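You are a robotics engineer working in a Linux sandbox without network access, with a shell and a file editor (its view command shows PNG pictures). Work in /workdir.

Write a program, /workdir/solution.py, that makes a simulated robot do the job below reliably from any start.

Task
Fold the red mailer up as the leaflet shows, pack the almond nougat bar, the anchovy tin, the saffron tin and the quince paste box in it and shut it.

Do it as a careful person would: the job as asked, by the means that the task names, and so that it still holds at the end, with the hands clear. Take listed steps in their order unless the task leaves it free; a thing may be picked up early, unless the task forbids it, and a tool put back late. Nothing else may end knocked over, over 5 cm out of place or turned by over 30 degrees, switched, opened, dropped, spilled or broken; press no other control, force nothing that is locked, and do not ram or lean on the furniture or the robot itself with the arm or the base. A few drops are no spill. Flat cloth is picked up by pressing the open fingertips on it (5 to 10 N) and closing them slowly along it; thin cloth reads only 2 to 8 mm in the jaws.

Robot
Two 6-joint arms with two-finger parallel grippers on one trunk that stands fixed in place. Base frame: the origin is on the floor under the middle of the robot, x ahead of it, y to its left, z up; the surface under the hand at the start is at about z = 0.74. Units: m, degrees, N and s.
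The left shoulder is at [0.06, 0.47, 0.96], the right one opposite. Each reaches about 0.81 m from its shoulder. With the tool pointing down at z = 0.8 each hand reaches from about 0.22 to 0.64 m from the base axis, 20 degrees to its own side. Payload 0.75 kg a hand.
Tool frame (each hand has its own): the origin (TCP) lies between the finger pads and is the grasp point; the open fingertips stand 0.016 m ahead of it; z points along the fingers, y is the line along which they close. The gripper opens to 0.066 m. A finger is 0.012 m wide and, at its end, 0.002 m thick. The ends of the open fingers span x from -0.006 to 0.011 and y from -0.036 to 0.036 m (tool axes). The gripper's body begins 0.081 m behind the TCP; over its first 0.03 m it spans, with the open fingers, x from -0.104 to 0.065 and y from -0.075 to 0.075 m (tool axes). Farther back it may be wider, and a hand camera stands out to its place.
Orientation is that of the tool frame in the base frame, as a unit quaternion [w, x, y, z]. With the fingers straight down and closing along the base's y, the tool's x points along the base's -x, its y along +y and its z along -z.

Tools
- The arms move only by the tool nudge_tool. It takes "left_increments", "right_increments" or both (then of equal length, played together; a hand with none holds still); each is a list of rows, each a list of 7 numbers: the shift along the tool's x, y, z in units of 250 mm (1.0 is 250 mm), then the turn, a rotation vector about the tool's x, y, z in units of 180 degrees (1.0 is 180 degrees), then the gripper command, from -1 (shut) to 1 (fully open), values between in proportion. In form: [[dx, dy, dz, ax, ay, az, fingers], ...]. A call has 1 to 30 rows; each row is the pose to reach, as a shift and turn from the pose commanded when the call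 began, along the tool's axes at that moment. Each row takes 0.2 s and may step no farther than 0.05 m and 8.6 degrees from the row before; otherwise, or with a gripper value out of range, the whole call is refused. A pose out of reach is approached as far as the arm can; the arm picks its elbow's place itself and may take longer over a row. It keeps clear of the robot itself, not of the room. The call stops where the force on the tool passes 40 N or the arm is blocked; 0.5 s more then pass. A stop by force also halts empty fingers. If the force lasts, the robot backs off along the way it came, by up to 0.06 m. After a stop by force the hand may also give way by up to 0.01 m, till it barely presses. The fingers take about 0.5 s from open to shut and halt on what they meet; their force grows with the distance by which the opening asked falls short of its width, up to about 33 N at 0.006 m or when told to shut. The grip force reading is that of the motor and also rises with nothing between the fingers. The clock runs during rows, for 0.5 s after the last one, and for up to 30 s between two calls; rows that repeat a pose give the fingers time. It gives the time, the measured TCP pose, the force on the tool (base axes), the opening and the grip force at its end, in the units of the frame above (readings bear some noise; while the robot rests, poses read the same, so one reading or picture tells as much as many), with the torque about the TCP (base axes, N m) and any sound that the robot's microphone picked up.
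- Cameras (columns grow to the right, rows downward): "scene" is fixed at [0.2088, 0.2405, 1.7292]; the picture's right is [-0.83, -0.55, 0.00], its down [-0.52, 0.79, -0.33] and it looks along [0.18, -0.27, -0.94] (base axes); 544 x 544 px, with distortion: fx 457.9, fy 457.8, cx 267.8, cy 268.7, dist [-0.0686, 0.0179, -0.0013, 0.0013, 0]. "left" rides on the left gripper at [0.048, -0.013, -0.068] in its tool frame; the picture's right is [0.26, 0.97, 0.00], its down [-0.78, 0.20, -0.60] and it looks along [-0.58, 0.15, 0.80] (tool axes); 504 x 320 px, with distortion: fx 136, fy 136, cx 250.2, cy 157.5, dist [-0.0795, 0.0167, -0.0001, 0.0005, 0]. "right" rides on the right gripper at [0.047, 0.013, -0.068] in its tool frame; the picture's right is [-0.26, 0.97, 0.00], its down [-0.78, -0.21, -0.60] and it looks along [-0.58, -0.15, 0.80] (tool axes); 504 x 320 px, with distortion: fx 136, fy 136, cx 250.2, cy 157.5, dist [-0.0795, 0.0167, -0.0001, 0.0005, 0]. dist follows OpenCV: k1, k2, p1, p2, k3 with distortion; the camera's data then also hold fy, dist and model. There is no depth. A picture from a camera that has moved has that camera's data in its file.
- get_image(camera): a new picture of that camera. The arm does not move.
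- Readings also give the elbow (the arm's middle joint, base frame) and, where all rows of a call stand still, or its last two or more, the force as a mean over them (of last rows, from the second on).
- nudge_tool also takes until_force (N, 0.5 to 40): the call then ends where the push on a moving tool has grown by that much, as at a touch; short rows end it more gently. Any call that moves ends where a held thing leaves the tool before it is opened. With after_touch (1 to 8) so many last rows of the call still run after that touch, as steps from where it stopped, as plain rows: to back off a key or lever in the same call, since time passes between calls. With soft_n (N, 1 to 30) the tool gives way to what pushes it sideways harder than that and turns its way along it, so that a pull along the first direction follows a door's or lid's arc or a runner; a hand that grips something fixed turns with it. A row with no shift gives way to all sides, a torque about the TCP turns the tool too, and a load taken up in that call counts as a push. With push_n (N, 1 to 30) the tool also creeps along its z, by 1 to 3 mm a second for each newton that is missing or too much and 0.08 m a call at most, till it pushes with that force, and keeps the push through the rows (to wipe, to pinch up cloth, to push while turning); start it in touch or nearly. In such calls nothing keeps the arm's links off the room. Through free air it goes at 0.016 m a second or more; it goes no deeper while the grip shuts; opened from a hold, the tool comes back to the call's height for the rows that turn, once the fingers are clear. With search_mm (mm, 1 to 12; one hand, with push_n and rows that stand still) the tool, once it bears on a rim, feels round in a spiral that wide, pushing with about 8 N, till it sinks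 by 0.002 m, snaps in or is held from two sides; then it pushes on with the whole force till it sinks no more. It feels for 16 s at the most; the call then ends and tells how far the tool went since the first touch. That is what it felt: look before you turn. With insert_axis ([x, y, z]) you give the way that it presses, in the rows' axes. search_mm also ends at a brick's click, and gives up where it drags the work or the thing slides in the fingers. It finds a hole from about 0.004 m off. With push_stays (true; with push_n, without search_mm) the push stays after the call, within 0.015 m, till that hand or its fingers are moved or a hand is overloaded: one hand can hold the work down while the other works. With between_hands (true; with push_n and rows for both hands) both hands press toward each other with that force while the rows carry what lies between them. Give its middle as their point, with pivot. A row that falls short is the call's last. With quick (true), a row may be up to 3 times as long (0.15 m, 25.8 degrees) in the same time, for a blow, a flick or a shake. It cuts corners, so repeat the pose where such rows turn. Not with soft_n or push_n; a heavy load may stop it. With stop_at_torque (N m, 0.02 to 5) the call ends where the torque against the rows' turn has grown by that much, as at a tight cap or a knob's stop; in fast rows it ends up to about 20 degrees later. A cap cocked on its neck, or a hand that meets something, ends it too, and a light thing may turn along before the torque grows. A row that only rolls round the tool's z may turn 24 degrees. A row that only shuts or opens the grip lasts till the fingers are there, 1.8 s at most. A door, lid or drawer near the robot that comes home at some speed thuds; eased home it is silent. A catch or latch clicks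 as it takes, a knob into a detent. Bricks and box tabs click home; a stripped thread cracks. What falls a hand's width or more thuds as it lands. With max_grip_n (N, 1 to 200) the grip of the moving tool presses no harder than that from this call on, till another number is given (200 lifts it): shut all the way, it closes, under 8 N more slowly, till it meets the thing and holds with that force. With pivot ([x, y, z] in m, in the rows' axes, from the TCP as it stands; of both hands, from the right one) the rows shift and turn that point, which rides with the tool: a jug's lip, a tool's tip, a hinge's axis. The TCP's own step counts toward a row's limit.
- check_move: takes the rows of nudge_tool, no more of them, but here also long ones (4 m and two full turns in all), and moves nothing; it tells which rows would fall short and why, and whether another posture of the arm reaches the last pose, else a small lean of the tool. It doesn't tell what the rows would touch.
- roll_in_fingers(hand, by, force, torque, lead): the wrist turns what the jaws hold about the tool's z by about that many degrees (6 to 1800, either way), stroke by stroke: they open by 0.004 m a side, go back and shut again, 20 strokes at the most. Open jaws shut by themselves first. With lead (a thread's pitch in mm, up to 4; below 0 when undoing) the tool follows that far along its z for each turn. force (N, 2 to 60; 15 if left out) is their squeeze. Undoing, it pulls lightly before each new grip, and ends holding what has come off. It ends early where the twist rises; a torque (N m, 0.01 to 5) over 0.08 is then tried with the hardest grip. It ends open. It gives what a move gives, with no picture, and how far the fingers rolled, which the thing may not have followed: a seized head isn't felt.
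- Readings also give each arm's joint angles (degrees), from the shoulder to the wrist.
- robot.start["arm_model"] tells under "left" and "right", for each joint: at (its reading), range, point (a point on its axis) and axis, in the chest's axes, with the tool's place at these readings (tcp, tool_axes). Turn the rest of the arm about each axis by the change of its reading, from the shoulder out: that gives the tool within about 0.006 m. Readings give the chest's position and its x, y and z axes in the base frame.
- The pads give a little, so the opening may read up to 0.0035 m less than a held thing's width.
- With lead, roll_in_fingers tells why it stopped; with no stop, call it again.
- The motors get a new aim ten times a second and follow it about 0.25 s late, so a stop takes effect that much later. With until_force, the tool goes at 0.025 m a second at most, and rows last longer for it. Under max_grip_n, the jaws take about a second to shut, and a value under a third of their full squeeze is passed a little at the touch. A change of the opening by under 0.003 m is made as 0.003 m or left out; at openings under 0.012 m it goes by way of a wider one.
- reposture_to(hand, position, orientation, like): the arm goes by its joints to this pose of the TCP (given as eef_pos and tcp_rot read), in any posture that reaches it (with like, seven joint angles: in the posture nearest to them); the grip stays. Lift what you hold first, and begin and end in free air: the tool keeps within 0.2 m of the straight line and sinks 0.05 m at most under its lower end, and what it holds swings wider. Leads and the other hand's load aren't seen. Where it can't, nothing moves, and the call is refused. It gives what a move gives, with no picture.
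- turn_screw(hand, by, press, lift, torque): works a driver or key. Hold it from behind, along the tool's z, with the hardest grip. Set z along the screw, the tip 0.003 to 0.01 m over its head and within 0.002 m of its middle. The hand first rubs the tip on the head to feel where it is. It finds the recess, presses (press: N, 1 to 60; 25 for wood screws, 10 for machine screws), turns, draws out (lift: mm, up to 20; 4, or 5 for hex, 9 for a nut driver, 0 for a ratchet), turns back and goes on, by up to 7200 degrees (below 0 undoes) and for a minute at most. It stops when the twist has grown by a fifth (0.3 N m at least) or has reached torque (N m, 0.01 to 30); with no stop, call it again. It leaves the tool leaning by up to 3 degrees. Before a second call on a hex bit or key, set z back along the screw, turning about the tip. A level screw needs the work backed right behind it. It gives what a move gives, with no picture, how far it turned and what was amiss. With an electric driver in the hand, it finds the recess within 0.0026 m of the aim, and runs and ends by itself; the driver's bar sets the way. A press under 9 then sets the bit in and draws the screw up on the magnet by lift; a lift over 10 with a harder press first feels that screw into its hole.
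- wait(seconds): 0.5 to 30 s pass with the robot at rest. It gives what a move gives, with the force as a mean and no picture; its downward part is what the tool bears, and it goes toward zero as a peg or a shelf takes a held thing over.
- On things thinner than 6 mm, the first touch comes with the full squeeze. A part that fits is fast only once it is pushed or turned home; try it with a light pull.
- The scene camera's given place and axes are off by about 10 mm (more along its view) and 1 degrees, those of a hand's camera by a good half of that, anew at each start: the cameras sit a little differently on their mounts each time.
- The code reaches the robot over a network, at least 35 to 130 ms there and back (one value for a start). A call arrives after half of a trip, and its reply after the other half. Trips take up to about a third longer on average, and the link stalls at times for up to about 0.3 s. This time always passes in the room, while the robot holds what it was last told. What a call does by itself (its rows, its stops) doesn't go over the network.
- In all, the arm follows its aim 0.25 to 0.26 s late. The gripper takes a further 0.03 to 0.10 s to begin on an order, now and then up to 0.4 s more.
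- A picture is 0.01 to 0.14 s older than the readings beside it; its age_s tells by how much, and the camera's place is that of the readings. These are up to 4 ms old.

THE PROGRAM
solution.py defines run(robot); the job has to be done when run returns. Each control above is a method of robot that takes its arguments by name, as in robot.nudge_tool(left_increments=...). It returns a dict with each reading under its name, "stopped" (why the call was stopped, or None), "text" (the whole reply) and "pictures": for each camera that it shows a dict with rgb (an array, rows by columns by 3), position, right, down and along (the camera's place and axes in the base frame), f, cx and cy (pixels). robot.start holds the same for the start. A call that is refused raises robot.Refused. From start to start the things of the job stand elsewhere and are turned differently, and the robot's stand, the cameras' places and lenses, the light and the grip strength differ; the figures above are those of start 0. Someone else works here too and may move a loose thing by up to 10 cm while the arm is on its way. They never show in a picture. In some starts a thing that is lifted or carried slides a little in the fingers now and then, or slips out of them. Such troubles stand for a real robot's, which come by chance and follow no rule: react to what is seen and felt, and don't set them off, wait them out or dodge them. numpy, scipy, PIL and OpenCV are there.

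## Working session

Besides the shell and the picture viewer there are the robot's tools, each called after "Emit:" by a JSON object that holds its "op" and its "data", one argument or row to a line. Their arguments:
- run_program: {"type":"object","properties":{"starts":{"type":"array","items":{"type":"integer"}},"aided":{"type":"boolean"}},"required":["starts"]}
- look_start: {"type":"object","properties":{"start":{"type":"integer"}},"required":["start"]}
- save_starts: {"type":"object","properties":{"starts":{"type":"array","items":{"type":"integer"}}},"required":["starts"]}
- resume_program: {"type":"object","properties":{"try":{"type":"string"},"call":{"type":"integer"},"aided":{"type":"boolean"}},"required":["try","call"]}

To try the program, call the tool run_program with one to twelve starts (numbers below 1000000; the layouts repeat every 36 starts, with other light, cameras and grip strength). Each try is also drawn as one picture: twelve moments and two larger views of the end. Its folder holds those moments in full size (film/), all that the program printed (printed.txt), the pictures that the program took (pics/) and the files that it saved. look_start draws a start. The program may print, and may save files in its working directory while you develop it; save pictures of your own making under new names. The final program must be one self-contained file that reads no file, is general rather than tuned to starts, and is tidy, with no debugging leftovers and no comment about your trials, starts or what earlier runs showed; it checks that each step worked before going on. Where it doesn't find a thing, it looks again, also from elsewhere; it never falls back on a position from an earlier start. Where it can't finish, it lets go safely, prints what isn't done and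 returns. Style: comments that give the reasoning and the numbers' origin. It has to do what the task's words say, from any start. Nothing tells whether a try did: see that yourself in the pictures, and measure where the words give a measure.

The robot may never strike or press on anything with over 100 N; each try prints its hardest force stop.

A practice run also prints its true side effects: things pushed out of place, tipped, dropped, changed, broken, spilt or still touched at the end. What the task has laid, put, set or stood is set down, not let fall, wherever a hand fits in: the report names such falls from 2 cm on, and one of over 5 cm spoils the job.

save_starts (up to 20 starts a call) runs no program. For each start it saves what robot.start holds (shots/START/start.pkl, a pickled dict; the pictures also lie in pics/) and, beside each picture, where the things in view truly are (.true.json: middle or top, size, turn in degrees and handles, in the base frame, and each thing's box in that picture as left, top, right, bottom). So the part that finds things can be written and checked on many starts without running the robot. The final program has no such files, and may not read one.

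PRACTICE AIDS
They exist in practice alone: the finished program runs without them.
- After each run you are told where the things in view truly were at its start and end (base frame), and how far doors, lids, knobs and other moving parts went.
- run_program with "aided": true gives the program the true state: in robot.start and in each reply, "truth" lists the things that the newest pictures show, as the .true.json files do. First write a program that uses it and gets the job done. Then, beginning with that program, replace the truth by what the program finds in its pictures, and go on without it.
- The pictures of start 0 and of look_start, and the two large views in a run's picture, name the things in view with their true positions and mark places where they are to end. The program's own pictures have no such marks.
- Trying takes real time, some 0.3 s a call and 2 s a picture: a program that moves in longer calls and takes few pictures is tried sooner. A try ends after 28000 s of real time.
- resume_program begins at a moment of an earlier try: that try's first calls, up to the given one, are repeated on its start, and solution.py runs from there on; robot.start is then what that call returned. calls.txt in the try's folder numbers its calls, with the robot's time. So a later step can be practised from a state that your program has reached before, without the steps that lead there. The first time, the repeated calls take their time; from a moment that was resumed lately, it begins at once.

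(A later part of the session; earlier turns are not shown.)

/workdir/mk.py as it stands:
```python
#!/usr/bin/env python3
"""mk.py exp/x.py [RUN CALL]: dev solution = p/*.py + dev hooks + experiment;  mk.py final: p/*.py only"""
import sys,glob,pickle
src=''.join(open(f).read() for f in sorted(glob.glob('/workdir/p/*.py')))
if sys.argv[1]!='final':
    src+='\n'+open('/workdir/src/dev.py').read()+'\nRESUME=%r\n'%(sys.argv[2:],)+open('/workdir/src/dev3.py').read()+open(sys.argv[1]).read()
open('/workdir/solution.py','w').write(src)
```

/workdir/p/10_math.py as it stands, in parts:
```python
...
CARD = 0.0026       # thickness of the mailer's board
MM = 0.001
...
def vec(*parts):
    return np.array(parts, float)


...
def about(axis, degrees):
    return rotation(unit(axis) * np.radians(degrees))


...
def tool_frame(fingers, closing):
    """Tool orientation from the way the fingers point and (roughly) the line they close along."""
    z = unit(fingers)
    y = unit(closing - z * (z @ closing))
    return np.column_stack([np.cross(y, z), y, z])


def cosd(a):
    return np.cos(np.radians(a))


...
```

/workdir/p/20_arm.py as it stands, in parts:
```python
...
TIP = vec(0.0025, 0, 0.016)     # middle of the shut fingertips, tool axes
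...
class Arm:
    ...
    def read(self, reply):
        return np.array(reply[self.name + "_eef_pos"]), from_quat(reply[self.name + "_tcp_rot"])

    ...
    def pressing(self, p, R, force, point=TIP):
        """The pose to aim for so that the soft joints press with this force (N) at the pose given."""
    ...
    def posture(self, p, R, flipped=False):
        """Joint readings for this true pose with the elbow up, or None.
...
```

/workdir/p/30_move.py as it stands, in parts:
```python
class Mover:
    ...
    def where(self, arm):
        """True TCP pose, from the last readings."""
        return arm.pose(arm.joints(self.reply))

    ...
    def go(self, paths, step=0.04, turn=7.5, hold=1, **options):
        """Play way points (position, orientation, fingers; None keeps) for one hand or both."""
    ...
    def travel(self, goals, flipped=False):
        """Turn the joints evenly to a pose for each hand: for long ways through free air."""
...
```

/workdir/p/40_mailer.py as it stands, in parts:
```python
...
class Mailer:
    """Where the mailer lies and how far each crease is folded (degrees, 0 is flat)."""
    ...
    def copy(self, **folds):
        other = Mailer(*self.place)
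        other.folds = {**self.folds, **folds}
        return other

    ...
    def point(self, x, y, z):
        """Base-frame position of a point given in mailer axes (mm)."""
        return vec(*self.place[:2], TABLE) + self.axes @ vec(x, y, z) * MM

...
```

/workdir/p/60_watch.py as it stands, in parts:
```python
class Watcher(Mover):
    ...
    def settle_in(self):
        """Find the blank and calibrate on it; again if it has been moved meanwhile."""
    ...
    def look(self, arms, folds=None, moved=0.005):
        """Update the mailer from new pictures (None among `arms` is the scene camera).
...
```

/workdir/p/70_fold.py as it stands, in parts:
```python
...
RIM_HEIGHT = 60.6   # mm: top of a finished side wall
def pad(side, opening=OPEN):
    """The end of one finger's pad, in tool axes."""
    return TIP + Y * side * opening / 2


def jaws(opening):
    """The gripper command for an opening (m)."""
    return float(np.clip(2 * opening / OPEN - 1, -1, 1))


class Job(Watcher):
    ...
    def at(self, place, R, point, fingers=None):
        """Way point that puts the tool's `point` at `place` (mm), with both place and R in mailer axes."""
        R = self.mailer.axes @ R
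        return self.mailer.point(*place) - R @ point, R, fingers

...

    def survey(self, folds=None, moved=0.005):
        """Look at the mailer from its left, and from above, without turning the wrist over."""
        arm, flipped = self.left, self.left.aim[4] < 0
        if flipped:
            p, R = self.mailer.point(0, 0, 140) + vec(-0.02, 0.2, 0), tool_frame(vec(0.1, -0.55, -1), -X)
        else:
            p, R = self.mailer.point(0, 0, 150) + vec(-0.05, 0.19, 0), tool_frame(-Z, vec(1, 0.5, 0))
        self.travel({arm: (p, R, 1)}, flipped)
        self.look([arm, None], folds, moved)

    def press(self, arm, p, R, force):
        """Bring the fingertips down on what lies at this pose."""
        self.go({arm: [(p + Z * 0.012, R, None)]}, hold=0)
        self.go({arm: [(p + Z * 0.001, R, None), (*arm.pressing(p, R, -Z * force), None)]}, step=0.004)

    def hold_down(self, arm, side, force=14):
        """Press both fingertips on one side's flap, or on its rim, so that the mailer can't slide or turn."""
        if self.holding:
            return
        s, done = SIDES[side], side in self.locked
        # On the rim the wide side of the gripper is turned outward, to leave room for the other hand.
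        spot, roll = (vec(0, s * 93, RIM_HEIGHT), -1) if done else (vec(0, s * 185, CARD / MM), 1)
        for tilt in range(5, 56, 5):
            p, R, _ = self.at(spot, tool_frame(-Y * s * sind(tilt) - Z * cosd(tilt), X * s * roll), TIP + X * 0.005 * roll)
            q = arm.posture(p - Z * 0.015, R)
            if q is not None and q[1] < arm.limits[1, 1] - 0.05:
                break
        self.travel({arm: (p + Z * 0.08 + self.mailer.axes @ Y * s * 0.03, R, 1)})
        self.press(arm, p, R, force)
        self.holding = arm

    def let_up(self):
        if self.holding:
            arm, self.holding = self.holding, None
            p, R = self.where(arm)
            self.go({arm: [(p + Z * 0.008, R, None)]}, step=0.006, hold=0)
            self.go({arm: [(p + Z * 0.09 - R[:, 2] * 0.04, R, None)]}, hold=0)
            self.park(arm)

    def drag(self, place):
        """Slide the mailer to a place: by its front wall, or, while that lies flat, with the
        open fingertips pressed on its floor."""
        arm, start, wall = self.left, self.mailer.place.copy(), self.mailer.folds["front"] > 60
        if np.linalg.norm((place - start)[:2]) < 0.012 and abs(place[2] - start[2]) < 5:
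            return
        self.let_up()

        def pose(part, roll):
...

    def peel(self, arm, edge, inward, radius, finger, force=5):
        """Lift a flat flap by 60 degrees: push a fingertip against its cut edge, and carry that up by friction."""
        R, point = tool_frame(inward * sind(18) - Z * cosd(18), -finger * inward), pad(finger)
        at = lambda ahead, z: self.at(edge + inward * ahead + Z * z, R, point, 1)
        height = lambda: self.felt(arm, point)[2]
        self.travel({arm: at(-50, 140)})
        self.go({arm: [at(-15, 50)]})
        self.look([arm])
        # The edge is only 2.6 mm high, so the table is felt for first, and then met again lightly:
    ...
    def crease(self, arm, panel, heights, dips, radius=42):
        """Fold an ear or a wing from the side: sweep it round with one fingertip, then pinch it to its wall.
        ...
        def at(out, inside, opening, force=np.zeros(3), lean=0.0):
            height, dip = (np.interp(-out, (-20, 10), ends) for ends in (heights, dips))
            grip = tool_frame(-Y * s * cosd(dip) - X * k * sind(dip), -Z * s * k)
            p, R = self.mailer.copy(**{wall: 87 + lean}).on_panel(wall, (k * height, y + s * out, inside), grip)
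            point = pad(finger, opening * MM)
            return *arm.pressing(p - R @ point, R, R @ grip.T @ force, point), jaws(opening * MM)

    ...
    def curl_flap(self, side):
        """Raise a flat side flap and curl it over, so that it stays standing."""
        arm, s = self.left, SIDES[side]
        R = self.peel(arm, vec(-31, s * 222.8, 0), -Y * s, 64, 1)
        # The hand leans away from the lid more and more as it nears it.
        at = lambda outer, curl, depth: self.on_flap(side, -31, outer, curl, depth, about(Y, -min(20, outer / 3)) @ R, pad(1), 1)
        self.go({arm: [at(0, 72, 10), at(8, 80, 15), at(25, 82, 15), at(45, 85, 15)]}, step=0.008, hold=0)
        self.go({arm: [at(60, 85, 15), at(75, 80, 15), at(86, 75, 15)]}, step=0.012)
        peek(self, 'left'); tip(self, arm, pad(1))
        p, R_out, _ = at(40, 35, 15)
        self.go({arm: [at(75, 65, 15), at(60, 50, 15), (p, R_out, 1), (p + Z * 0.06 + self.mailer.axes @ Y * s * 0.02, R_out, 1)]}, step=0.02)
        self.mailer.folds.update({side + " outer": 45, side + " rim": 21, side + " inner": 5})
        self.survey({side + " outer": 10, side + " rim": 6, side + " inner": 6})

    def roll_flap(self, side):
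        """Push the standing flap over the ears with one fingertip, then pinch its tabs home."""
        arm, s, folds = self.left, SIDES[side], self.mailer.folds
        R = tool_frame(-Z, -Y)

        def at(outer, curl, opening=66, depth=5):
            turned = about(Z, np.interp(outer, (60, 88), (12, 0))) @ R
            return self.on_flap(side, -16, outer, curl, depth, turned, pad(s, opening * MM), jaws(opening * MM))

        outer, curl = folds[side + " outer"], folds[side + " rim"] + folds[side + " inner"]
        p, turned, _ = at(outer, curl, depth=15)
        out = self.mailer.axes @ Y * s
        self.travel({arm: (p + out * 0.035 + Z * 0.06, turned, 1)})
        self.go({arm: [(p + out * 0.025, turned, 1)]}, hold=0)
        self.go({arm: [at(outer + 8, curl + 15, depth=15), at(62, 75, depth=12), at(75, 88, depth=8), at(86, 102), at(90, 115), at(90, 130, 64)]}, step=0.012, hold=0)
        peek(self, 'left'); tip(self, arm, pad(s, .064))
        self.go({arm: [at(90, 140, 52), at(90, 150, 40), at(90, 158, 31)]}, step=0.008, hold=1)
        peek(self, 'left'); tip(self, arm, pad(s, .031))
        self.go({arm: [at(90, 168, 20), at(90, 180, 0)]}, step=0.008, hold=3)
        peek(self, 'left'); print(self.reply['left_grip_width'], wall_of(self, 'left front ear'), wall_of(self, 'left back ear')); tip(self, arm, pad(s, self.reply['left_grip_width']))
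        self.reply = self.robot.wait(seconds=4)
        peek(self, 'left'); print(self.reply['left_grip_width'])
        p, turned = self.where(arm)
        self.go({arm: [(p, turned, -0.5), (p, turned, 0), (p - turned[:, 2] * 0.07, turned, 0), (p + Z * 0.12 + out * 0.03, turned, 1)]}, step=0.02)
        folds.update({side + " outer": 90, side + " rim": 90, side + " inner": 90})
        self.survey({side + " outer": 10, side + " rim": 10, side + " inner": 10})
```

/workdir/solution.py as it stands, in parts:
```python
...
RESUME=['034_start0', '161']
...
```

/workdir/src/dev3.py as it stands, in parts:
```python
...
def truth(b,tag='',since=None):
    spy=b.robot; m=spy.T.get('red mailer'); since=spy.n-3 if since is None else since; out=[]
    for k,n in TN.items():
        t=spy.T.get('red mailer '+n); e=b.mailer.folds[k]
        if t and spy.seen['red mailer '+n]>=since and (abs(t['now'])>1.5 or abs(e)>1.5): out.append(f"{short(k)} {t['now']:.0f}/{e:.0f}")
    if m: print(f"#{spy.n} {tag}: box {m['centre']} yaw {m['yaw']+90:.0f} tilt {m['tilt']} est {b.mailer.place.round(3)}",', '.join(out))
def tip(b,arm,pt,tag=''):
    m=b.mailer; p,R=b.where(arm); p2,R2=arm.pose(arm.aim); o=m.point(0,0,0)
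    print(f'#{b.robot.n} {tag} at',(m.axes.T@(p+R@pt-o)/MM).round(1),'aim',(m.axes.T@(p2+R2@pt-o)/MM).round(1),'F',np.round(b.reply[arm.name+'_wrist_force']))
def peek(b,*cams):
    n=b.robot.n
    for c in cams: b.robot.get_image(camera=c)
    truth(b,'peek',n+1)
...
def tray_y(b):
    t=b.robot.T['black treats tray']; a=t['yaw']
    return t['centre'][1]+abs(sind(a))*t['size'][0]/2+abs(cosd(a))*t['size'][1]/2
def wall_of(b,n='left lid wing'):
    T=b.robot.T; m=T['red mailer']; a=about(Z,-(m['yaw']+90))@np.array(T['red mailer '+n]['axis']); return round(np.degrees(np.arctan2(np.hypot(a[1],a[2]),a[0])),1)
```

```bash
cd /workdir && python3 - <<'E'
s=open('p/70_fold.py').read()
# survey in mailer axes
a=s.index('    def survey'); b=s.index('    def press(')
s=s[:a]+'''    def survey(self, folds=None, moved=0.005):
        """Look at the mailer from the left, and from above, without turning the wrist over."""
        arm, flipped = self.left, self.left.aim[4] < 0
        if flipped:
            p, R = self.mailer.point(-20, 0, 140) + Y * 0.21, tool_frame(vec(0.1, -0.55, -1), -X)
        else:
            p, R = self.mailer.point(-50, 0, 150) + Y * 0.19, tool_frame(-Z, vec(1, 0.5 * cosd(self.mailer.place[2]), 0))
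        self.travel({arm: (p, R, 1)}, flipped)
        self.look([arm, None], folds, moved)

'''+s[b:]
s=s.replace("vec(0, s * 93, RIM_HEIGHT)","vec(0, s * 96, RIM_HEIGHT)")
a=s.index('    def drag'); b=s.index('    def peel')
s=s[:a]+'''    def drag(self, *places):
        """Slide the mailer through these places: by its front wall, or, while that lies flat,
        with the open fingertips pressed on its floor."""
        arm, wall, goal = self.left, self.mailer.folds["front"] > 60, places[-1] - self.mailer.place
        if np.linalg.norm(goal[:2]) < 0.012 and abs(goal[2]) < 5:
            return
        self.let_up()

        def pose(place, roll):
            mailer = Mailer(*place)
            R = mailer.axes @ tool_frame(-Z + X * 0.03 * wall, X * roll)
            return mailer.point(*((-60, 0, 25) if wall else (-22, 0, CARD / MM))) - R @ TIP, R

        # Of the two ways to hold the hand, take the one that keeps the wrist's roll in its range.
        roll = min((1, -1), key=lambda roll: 9 if (q := arm.posture(*pose(self.mailer.place, roll))) is None
                   else abs(q[5] - np.radians(goal[2]) / 2))
        over = lambda: self.mailer.point(-62, 0, 146)
        self.travel({arm: (over() + vec(0, 0.24, 0.04), pose(self.mailer.place, roll)[1], 0.2 if wall else 1)})
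        self.go({arm: [(over(), None, None)]})
        self.look([arm])
        p, R = pose(self.mailer.place, roll)
        path = []
        for start, end in zip((self.mailer.place, *places), places):
            count = 4 + int(max(np.linalg.norm((end - start)[:2]) / 0.012, abs(end[2] - start[2]) / 4.5))
            path += [pose(start + (end - start) * part, roll) for part in np.sin(np.linspace(0, np.pi / 2, count)) ** 2]
        self.go({arm: [(p + Z * 0.05, R, None)]}, hold=0)
        if wall:
            self.go({arm: [(p, R, None), (p, R, -0.3), (p, R, -0.7), (p, R, -1)]}, hold=2)
            self.go({arm: [(*step, None) for step in path]}, hold=2)
        else:
            self.press(arm, p, R, 8)
            self.go({arm: [(*arm.pressing(*step, -Z * 8), None) for step in path]}, hold=2)
        self.mailer.place = places[-1].copy()
        p, R = self.where(arm)
        self.go({arm: [(p, R, -0.7), (p, R, -0.3)] if wall else [(p + Z * 0.008, R, None)]}, step=0.006, hold=1)
        self.go({arm: [(p + Z * 0.05, R, None), (over(), R, None), (over() + vec(0, 0.2, 0.03), R, None)]}, hold=0)
        self.survey(moved=0.015)

'''+s[b:]
s=s.replace("about(Y, -min(20, outer / 3)) @ R","about(Y, -min(20, outer / 3) * (s > 0)) @ R")
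s=s.replace("np.interp(outer, (60, 88), (12, 0))","np.interp(outer, (60, 88), (12 * (s > 0), 0))")
a=s.index("        peek(self, 'left'); tip(self, arm, pad(s, .064))"); b=s.index("        folds.update({side + \" outer\": 90")
s=s[:a]+'''        self.go({arm: [at(90, 140, 52), at(90, 150, 40), at(90, 158, 31), at(90, 168, 20), at(90, 180, 0)]}, step=0.008, hold=5)
        peek(self, 'left'); print(self.reply['left_grip_width'])
        # The tabs now ride on the floor. Squeezed, the wall can't sink, so the grip is eased
        # while the fingers stroke it down.
        p, turned = self.where(arm)
        for _ in range(3):
            self.go({arm: [(p, turned, jaws(0.0088))]}, hold=9)
            heard = self.reply.get("heard", "")
            self.go({arm: [(p - Z * 0.005, turned, None)]}, step=0.002, hold=3)
            peek(self, 'left'); print(self.reply['left_grip_width'], self.reply['left_gripper_force'])
            if "click" in heard + self.reply.get("heard", ""):
                break
            self.go({arm: [(p - Z * 0.005, turned, jaws(0.0125))]}, hold=3)
            self.go({arm: [(p, turned, None)]}, step=0.003)
        self.go({arm: [(p, turned, -0.5), (p, turned, -0.2), (p + Z * 0.07, turned, None), (p + Z * 0.12 + out * 0.05, turned, None)]}, step=0.02)
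'''+s[b:]
s=s.replace("""folds.update({side + " outer": 90, side + " rim": 90, side + " inner": 90})
""","""folds.update({side + " outer": 90, side + " rim": 82, side + " inner": 98})
        self.locked.add(side)
""")
open('p/70_fold.py','w').write(s)
E
cat > exp/h4.py <<'E'
def main(b):
    L,Rr=b.left,b.right
    if not RESUME: b.settle_in(); b.mailer.place[:]=(.416,.17,-2); b.mailer.folds.update({'front':86,'back':86,'left back ear':92,'left front ear':92})
    else:
        p,R=b.where(L); b.go({L:[(p+Z*.07,R,None),(p+Z*.12+Y*.05,R,None)]})
    b.mailer.folds.update({'left outer':90,'left rim':82,'left inner':98,'left back ear':90,'left front ear':90}); b.locked.add('left')
    w=lambda:print('walls',wall_of(b,'right front ear'),wall_of(b,'right back ear'))
    y=b.mailer.place[1]
    b.drag(vec(.415,y,-180),vec(.415,max(.10,tray_y(b)+.14),-182)); truth(b)
    b.hold_down(Rr,'left'); peek(b,'right')
    b.crease(L,'right back ear',(59+28,59+39),(27,20)); truth(b); w()
    b.crease(L,'right front ear',(59+22,59+28),(32,28)); truth(b); w()
    b.curl_flap('right'); truth(b); w()
    b.roll_flap('right'); truth(b); w()
E
python3 mk.py exp/h4.py && python3 dry.py -g 0 | grep -v "^None\|^walls" | cut -c1-200
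```

```text
  ['park:614'] left [12, -21, 122, 0, 78, 0] 
  ['park:614'] right [12, -21, 122, 0, 78, 0] 
  ['drag:824'] left [11, -6, 123, 0, 61, -81] 
  ['drag:825'] left [46, 18, 99, -2, 61, -45] 
  ['drag:832'] left [46, 24, 103, -2, 52, -45] 
  ['drag:834'] left [46, 30, 104, -2, 45, -44] f+/front:0 f-/front:-3
FAIL [('main', 1101), ('drag', 835), ('go', 233)] Failed("the left hand can't reach [0.441 0.225 0.781]")
real 0
start 0 sim time 11
```

```bash
cd /workdir && sed -i 's/else abs(q\[5\] - np.radians(goal\[2\]) \/ 2))/else abs(q[5] + np.radians(goal[2]) \/ 2))/' p/70_fold.py && python3 mk.py exp/h4.py && python3 dry.py -g 0 | grep -v "^None\|^walls" | cut -c1-200
```

```text
  ['park:614'] left [12, -21, 122, 0, 78, 0] 
  ['park:614'] right [12, -21, 122, 0, 78, 0] 
  ['drag:824'] left [11, -6, 124, 0, 61, 100] 
  ['drag:825'] left [46, 18, 99, -1, 61, 135] 
  ['drag:832'] left [45, 23, 104, -2, 52, 134] 
  ['drag:834'] left [45, 29, 105, -2, 44, 135] f+/front:-6 f-/front:2
  ['drag:835'] left [33, 39, 84, 2, 56, -20] f+/front:-8 f-/front:2 d405/LW:-25 d405/lid:-55 d405/tuck:-57 rail/LW:-34 f+/lid:-26 rail/lid:-59 wrist/lid:-34 wrist/tuck:-32 wrist/LW:-1 f+/back:-8 f-/li
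  ['drag:835'] left [42, 55, 53, 1, 72, -50] f+/back:-13 f+/lid:-29 f-/back:-5 f-/lid:-7 rail/lid:-77 wrist/lid:-42 wrist/tuck:-40 d405/lid:-29 d405/tuck:-31 d405/RW:-27 cube/lid:1 f+/RW:-3 f-/RW:-3 w
  ['drag:841'] left [42, 53, 52, 1, 72, -50] f-/front:-2
  ['drag:842'] left [22, 21, 87, 1, 71, -71] 
  ['drag:843', 'survey:775'] left [24, 22, 92, 0, 66, -93] 
  ['hold_down:795'] right [51, 45, 50, 3, 80, 143] 
  ['hold_down:796', 'press:780'] right [53, 55, 43, 3, 76, 144] rail/lid:1 rail/tuck:-6
  ['hold_down:796', 'press:781'] right [53, 58, 46, 3, 75, 144] f-/lid:-3 f-/LW:-3 rail/lid:-15 rail/tuck:-9 rail/LW:-15 f+/LR:-22 f+/LI:-7 f-/LR:-20 f-/LI:-6 f+/LFE:-8 f+/LO:-12 f-/LBE:-7 f-/LO:-12
  ['crease:943'] *left [-5, 19, 139, -105, -67, 19] 
  ['crease:943'] left [-5, 19, 139, -105, -67, 19] 
  ['crease:944'] left [8, 36, 135, -87, -62, 5] 
  ['crease:945'] left [15, 40, 124, -84, -65, 13] f+/RBE:-6
  ['crease:947'] left [16, 42, 120, -84, -67, 22] f-/back:1 f-/lid:2 f-/RBE:-16 f-/RW:-11 d405/RW:3
  ['crease:951'] left [13, 41, 118, -89, -67, 26] f-/back:0 f-/lid:4 f-/RBE:-14 f-/RW:-12
  ['crease:953'] left [1, 37, 125, -97, -64, 15] f-/back:0 f-/RBE:0 f-/RW:0
  ['crease:955', 'survey:775'] left [9, 15, 115, -136, -50, -89] 
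  ['crease:955', 'survey:775'] left [11, 12, 114, -142, -48, -104] 
  ['crease:943'] left [1, 36, 93, -122, -69, 28] 
  ['crease:943'] left [-1, 41, 88, -117, -73, 57] 
  ['crease:944'] left [6, 51, 86, -111, -65, 51] 
  ['crease:945'] left [13, 46, 98, -101, -62, 43] f-/RFE:-2
  ['crease:947'] left [14, 44, 101, -94, -59, 34] f+/front:-4 f+/RFE:-4
  ['crease:951'] left [13, 43, 105, -94, -58, 29] f+/front:-3 f+/RFE:-3
  ['crease:953'] left [3, 43, 102, -110, -65, 41] 
  ['crease:955', 'survey:775'] left [9, 19, 111, -134, -52, -68] 
  ['crease:955', 'survey:775'] left [11, 12, 115, -142, -48, -104] 
  ['curl_flap:967', 'peel:850'] *left [9, 15, 101, 20, 62, -3] 
  ['curl_flap:967', 'peel:850'] left [9, 15, 101, 20, 62, -3] 
  ['curl_flap:967', 'peel:851'] left [14, 26, 105, 24, 47, -5] 
  ['curl_flap:967', 'peel:855'] left [15, 31, 105, 27, 42, -7] 
  ['curl_flap:967', 'peel:856'] left [16, 33, 105, 28, 41, -8] 
  ['curl_flap:967', 'peel:858'] left [16, 30, 105, 27, 42, -6] 
  ['curl_flap:967', 'peel:859'] left [16, 32, 105, 27, 41, -7] 
  ['curl_flap:967', 'peel:861'] left [16, 33, 105, 28, 41, -8] 
  ['curl_flap:967', 'peel:867'] left [18, 33, 106, 28, 42, -7] 
  ['curl_flap:967', 'peel:872'] left [21, 25, 102, 24, 48, 3] 
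  ['curl_flap:967', 'peel:872'] left [22, 25, 101, 24, 48, 3] 
  ['curl_flap:970'] left [30, 29, 92, 20, 52, 16] 
  ['curl_flap:971'] left [36, 33, 84, 19, 53, 23] 
  ['curl_flap:974'] left [22, 17, 95, 19, 61, 11] 
  ['curl_flap:976', 'survey:775'] left [24, 22, 91, 0, 66, -93] 
  ['roll_flap:990'] left [21, 14, 100, 0, 64, 19] 
  ['roll_flap:991'] left [23, 22, 103, 0, 55, 21] 
  ['roll_flap:992'] left [37, 37, 88, 0, 54, 35] f-/RI:-1 f+/RI:2
  ['roll_flap:993'] left [36, 37, 90, 0, 51, 34] f+/RFE:-9 f+/RO:5
0.002
  ['roll_flap:999'] left [36, 35, 89, 0, 51, 34] f+/RFE:-2
  ['roll_flap:1001'] left [36, 37, 90, 0, 50, 34] f+/RFE:-5
0.008799999999999999 0.1
  ['roll_flap:1005'] left [36, 37, 90, 0, 50, 34] f+/RFE:-2
  ['roll_flap:1006'] left [36, 35, 89, 0, 51, 34] f+/RFE:-5
  ['roll_flap:999'] left [36, 35, 89, 0, 51, 34] f+/RFE:-2
  ['roll_flap:1001'] left [36, 37, 90, 0, 50, 34] f+/RFE:-5
0.008799999999999999 0.1
  ['roll_flap:1005'] left [36, 37, 90, 0, 50, 34] f+/RFE:-2
  ['roll_flap:1006'] left [36, 35, 89, 0, 51, 34] f+/RFE:-5
  ['roll_flap:999'] left [36, 35, 89, 0, 51, 34] f+/RFE:-2
  ['roll_flap:1001'] left [36, 37, 90, 0, 50, 34] f+/RFE:-5
0.008799999999999999 0.1
  ['roll_flap:1005'] left [36, 37, 90, 0, 50, 34] f+/RFE:-2
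  ['roll_flap:1006'] left [36, 35, 89, 0, 51, 34] f+/RFE:-5
  ['roll_flap:1007'] left [31, 20, 91, 0, 66, 28] f+/RFE:-4
  ['roll_flap:1010', 'survey:775'] left [24, 22, 92, 0, 66, -93] 
real 8
start 0 sim time 162
```

```bash
cd /workdir && ls && wc -l p/*.py && cat mk.py
```

```text
dry.py
exp
mk.py
p
pics
pv.py
runs
shots
solution.py
src
start0
v
   65 p/10_math.py
  130 p/20_arm.py
   96 p/30_move.py
  142 p/40_mailer.py
  156 p/50_view.py
  135 p/60_watch.py
  286 p/70_fold.py
 1010 total
#!/usr/bin/env python3
"""mk.py exp/x.py [RUN CALL]: dev solution = p/*.py + dev hooks + experiment;  mk.py final: p/*.py only"""
import sys,glob,pickle
src=''.join(open(f).read() for f in sorted(glob.glob('/workdir/p/*.py')))
if sys.argv[1]!='final':
    src+='\n'+open('/workdir/src/dev.py').read()+'\nRESUME=%r\n'%(sys.argv[2:],)+open('/workdir/src/dev3.py').read()+open(sys.argv[1]).read()
open('/workdir/solution.py','w').write(src)
```

```bash
cd /workdir && cat p/10_math.py p/20_arm.py p/30_move.py
```

```text
import cv2
import numpy as np
from scipy import ndimage

TABLE = 0.74        # height of the table top (m), from the task sheet
CARD = 0.0026       # thickness of the mailer's board
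MM = 0.001
X, Y, Z = np.eye(3)


class Failed(Exception):
    """A step that could not be made to work."""


def vec(*parts):
    return np.array(parts, float)


def unit(v):
    return np.asarray(v, float) / np.linalg.norm(v)


def rotation(v):
    """Matrix of a rotation vector (radians)."""
    return cv2.Rodrigues(np.asarray(v, float))[0]


def rotvec(R):
    return cv2.Rodrigues(np.ascontiguousarray(R))[0].ravel()


def about(axis, degrees):
    return rotation(unit(axis) * np.radians(degrees))


def squared_up(R):
    """The rotation nearest to a matrix of rounded readings."""
    u, _, v = np.linalg.svd(R)
    return u @ v


def from_quat(q):
    w, v = q[0], np.asarray(q[1:], float)
    return rotation(unit(v) * 2 * np.arctan2(np.linalg.norm(v), w))


def to_quat(R):
    v = rotvec(R)
    half = np.linalg.norm(v) / 2
    return [float(np.cos(half)), *map(float, unit(v) * np.sin(half))]


def tool_frame(fingers, closing):
    """Tool orientation from the way the fingers point and (roughly) the line they close along."""
    z = unit(fingers)
    y = unit(closing - z * (z @ closing))
    return np.column_stack([np.cross(y, z), y, z])


def cosd(a):
    return np.cos(np.radians(a))


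def sind(a):
    return np.sin(np.radians(a))


# ---------------------------------------------------------------- arms

JOINTS = [0, 1, 3, 4, 5, 6]     # the readings list a seventh joint that never turns
TIP = vec(0.0025, 0, 0.016)     # middle of the shut fingertips, tool axes
STIFFNESS = vec(50, 230, 200, 70, 37, 10)   # N m per radian, estimated from how far the joints give


class Arm:
    """Kinematics of one arm, and the errors of its readings.

    `errors` holds the 6 joints' zero offsets, the shift (3) and tilt (2) of the arm's foot,
    and the shift (3) and turn (3) of the hand camera on its mount."""

    def __init__(self, start, name):
        model, chest = start["arm_model"][name], np.array(start["chest position"])
        self.name = name
        self.zero = np.radians(np.array(model["at"])[JOINTS])
        self.limits = np.radians(np.array(model["range"])[JOINTS])
        self.points = np.array(model["point"])[JOINTS] + chest
        self.axes = np.array([unit(model["axis"][i]) for i in JOINTS])
        self.tcp = np.array(model["tcp"]) + chest
        self.tool = squared_up(np.array(model["tool_axes"]).T)
        self.shoulder = self.points[1]
        self.errors = np.zeros(17)
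        self.aim = self.joints(start)       # the readings that the arm is meant to have
        self.way = np.zeros(6)              # which way each joint last turned, -1 to 1
        self.commanded = self.read(start)   # the pose that nudge_tool's rows start from
        self.fingers = 1.0
        (p, R), view = self.commanded, View(start["pictures"][name])
        self.mount = R.T @ (view.eye - p), R.T @ view.R

    def read(self, reply):
        return np.array(reply[self.name + "_eef_pos"]), from_quat(reply[self.name + "_tcp_rot"])

    def chain(self, q):
        """TCP position and orientation, and a point and the axis of each joint."""
        R, t, points, axes = np.eye(3), np.zeros(3), [], []
        for point, axis, angle in zip(self.points, self.axes, q - self.zero):
            points.append(R @ point + t)
            axes.append(R @ axis)
            R = R @ rotation(axis * angle)
            t = points[-1] - R @ point
        return R @ self.tcp + t, R @ self.tool, np.array(points), np.array(axes)

    def solve(self, p, R, q):
        """Joint angles near q that give this pose, or None."""
        for _ in range(80):
            at, turned, points, axes = self.chain(q)
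            miss = np.r_[p - at, 0.3 * rotvec(R @ turned.T)]
            if np.linalg.norm(miss) < 2e-5:
                return q
            J = np.vstack([np.cross(axes, at - points).T, 0.3 * axes.T])
            step = J.T @ np.linalg.solve(J @ J.T + 1e-6 * np.eye(6), miss)
            q = q + step * min(1, 0.3 / np.abs(step).max())
        return None

    def joints(self, reply):
        """Joint angles, refined by the TCP reading, which has more digits."""
        q = np.radians(np.array(reply[self.name + "_joint angles"])[JOINTS])
        refined = self.solve(*self.read(reply), q)
        return q if refined is None else refined

    def pose(self, q, errors=None):
        """True TCP pose at these joint readings."""
        e = self.errors if errors is None else errors
        (p, R), tilt = self.chain(q + e[:6])[:2], rotation(vec(*e[9:11], 0))
        return self.points[0] + tilt @ (p - self.points[0]) + e[6:9], tilt @ R

    def camera(self, q, errors=None):
        """True place and axes of the hand camera at these joint readings."""
        e = self.errors if errors is None else errors
        p, R = self.pose(q, e)
        return p + R @ (self.mount[0] + e[11:14]), R @ rotation(e[14:]) @ self.mount[1]

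    def reach(self, p, R, q):
        """Joint readings near q at which the TCP truly has this pose, or None."""
        e, untilt = self.errors, rotation(-vec(*self.errors[9:11], 0))
        q = self.solve(self.points[0] + untilt @ (p - e[6:9] - self.points[0]), untilt @ R, q + e[:6])
        if q is None:
            return None
        q = q - e[:6]
        return q if ((q > self.limits[:, 0] + 0.03) & (q < self.limits[:, 1] - 0.02)).all() else None

    def command(self, q, way):
        """What to ask of the joints so that they come to rest at q, turning that way.

        They trail by their friction, which grows with the load, and droop under the links'
        weight. The figures are a fit to readings of free moves."""
        p, R, points, axes = self.chain(q)
        links = ((points[1] + points[2]) / 2, 7.8, 1), ((points[2] + points[4]) / 2, 10.8, 2), (p - 0.12 * R[:, 2], 9.8, 5)
        load = np.array([sum(-weight * np.cross(axes[i], middle - points[i])[2] for middle, weight, last in links if i <= last)
                         for i in range(6)])
        friction = vec(0.26, 0.09, 0.31, 0.12, 0.08, 0.31) + vec(0, 0.07, 0.02, 0, 0.1, 0) * np.abs(load)
        return q + np.radians(way * friction - vec(0, 0.13, 0.12, 0.5, 0.4, 0) * load)

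    def pressing(self, p, R, force, point=TIP):
        """The pose to aim for so that the soft joints press with this force (N) at the pose given."""
        if not np.any(force):
            return p, R
        q = self.reach(p, R, self.aim)
        if q is None:
            raise Failed(f"the {self.name} hand can't reach {p.round(3)}")
        at, turned, points, axes = self.chain(q)
        return self.pose(q + np.cross(axes, at + turned @ point - points) @ force / STIFFNESS)

    def posture(self, p, R, flipped=False):
        """Joint readings for this true pose with the elbow up, or None.

        Flipped, the forearm is rolled over, which shifts the wrist's range of roll by half a turn."""
        wrist = p - 0.2 * R[:, 2] - self.shoulder
        q = np.radians(vec(0, 20, 90, 0, 60, 0))
        _, seed, points, axes = self.chain(q)
        ahead, rolls = points[4] - self.shoulder, np.sign(axes[5] @ seed[:, 2])
        q[0] = axes[0, 2] * (np.arctan2(wrist[1], wrist[0]) - np.arctan2(ahead[1], ahead[0]))
        turn = self.chain(q)[1].T @ R
        q[5] = rolls * np.arctan2(turn[1, 0] - turn[0, 1], turn[0, 0] + turn[1, 1])
        q = self.solve(p, R, q)
        if q is None:
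            return None
        if q[4] > 0 if flipped else q[4] < 0 and np.cos(q[3]) < 0:
            q = q * vec(1, 1, 1, 1, -1, 1) + vec(0, 0, 0, np.pi, 0, np.pi)
        return self.reach(p, R, (q + np.pi) % (2 * np.pi) - np.pi)

    def natural(self, p, tilt, roll=0.0, lean=0.0):
        """Orientation with the fingers tilted away from the shoulder, as reaches farthest."""
        out = unit((p - self.shoulder) * vec(1, 1, 0))
        side = np.cross(Z, out)
        return about(out, lean) @ tool_frame(out * sind(tilt) - Z * cosd(tilt), side) @ about(Z, roll)


class Mover:
    """Moves the hands through true poses, making up for the errors of the readings and for
    the joints' friction."""

    def __init__(self, robot):
        self.robot, self.reply = robot, robot.start
        self.left, self.right = Arm(robot.start, "left"), Arm(robot.start, "right")

    def where(self, arm):
        """True TCP pose, from the last readings."""
        return arm.pose(arm.joints(self.reply))

    def take_over(self, arm):
        """Have the robot go by its joints to the arm's aim, which also makes the commanded pose known."""
        p, R = arm.commanded = arm.chain(arm.command(arm.aim, 0))[:2]
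        self.reply = self.robot.reposture_to(hand=arm.name, position=[float(v) for v in p], orientation=to_quat(R),
                                             like=[float(v) for v in np.insert(np.degrees(arm.aim), 2, 0)])

    def go(self, paths, step=0.04, turn=7.5, hold=1, **options):
        """Play way points (position, orientation, fingers; None keeps) for one hand or both."""
        now = {arm: (*arm.pose(arm.aim), arm.fingers) for arm in paths}
        rows = {arm: [] for arm in paths}
        state = {arm: (arm.aim, arm.way) for arm in paths}
        for i in range(max(map(len, paths.values()))):
            goal = {arm: [old if new is None else new for old, new in zip(now[arm], path[min(i, len(path) - 1)])]
                    for arm, path in paths.items()}
            swing = {arm: rotvec(now[arm][1].T @ goal[arm][1]) for arm in paths}
            count = int(np.ceil(max(0.5, *(max(np.linalg.norm(goal[arm][0] - now[arm][0]) / step,
                                               np.degrees(np.linalg.norm(swing[arm])) / turn) for arm in paths))))
            for arm in paths:
                (p, R, _), (q, way) = now[arm], state[arm]
                for part in np.arange(1, count + 1) / count:
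                    at = p + (goal[arm][0] - p) * part
                    new = arm.reach(at, R @ rotation(swing[arm] * part), q)
                    if new is None:
                        raise Failed(f"the {arm.name} hand can't reach {at.round(3)}")
                    q, way = new, np.clip(way + (new - q) / np.radians(0.08), -1, 1)
                    rows[arm].append((arm.command(q, way), goal[arm][2]))
                state[arm] = q, way
            now = goal
        for arm in paths:
            arm.aim, arm.way = state[arm]
        self.play({arm: part + part[-1:] * hold for arm, part in rows.items()}, **options)

    def travel(self, goals, flipped=False):
        """Turn the joints evenly to a pose for each hand: for long ways through free air."""
        ends = {arm: arm.posture(p, R, flipped) for arm, (p, R, _) in goals.items()}
        for arm, q in ends.items():
            if q is None:
                raise Failed(f"the {arm.name} hand can't reach {goals[arm][0].round(3)}")
            if q[4] * arm.aim[4] < 0:   # rows can't lead through a straight wrist
                arm.aim, arm.way = q, np.zeros(6)
                self.take_over(arm)
        count = 1 + int(max((np.abs(q - arm.aim) / np.radians(vec(5, 5, 6, 7, 7, 7.5))).max() for arm, q in ends.items()))
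        rows = {}
        for arm, q in ends.items():
            arm.way = np.clip(arm.way + (q - arm.aim) / np.radians(0.08), -1, 1)
            fingers = arm.fingers if goals[arm][2] is None else goals[arm][2]
            rows[arm] = [(arm.command(arm.aim + (q - arm.aim) * min(1, i / count), arm.way), fingers)
                         for i in range(1, count + 2)]
            arm.aim = q
        self.play(rows)

    def play(self, rows, **options):
        """Send rows of (joint command, fingers), split up to keep within nudge_tool's limits."""
        poses = {arm: [] for arm in rows}
        last = {arm: arm.commanded for arm in rows}
        for i in range(len(next(iter(rows.values())))):
            new = {arm: arm.chain(rows[arm][i][0])[:2] for arm in rows}
            swing = {arm: rotvec(last[arm][1].T @ new[arm][1]) for arm in rows}
            count = 1 + int(max(max(np.linalg.norm(new[arm][0] - last[arm][0]) / 0.049,
                                    np.degrees(np.linalg.norm(swing[arm])) / 8.5) for arm in rows))
            for arm in rows:
                p, R = last[arm]
                poses[arm] += [(p + (new[arm][0] - p) * part, R @ rotation(swing[arm] * part), rows[arm][i][1])
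                               for part in np.arange(1, count + 1) / count]
            last = new
        while any(poses.values()):
            # A row's turn is a rotation vector from the call's start, so it has to stay under 180 degrees.
            count = 30
            while any(np.trace(arm.commanded[1].T @ R) < -0.85 for arm in rows for _, R, _ in poses[arm][:count]):
                count -= 1
            increments = {}
            for arm in rows:
                (p0, R0), sent, poses[arm] = arm.commanded, poses[arm][:count], poses[arm][count:]
                increments[arm.name + "_increments"] = [
                    [float(v) for v in (*R0.T @ (p - p0) / 0.25, *rotvec(R0.T @ R) / np.pi, fingers)]
                    for p, R, fingers in sent]
                arm.commanded, arm.fingers = sent[-1][:2], sent[-1][2]
            self.reply = self.robot.nudge_tool(**increments, **options)
            if self.reply["stopped"] or "out of reach" in self.reply["text"]:
                for arm in rows:    # the robot now holds the pose where it stands
                    arm.commanded, arm.aim, arm.way = arm.read(self.reply), arm.joints(self.reply), np.zeros(6)
                raise Failed(self.reply["stopped"] or "a pose was out of reach")
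```

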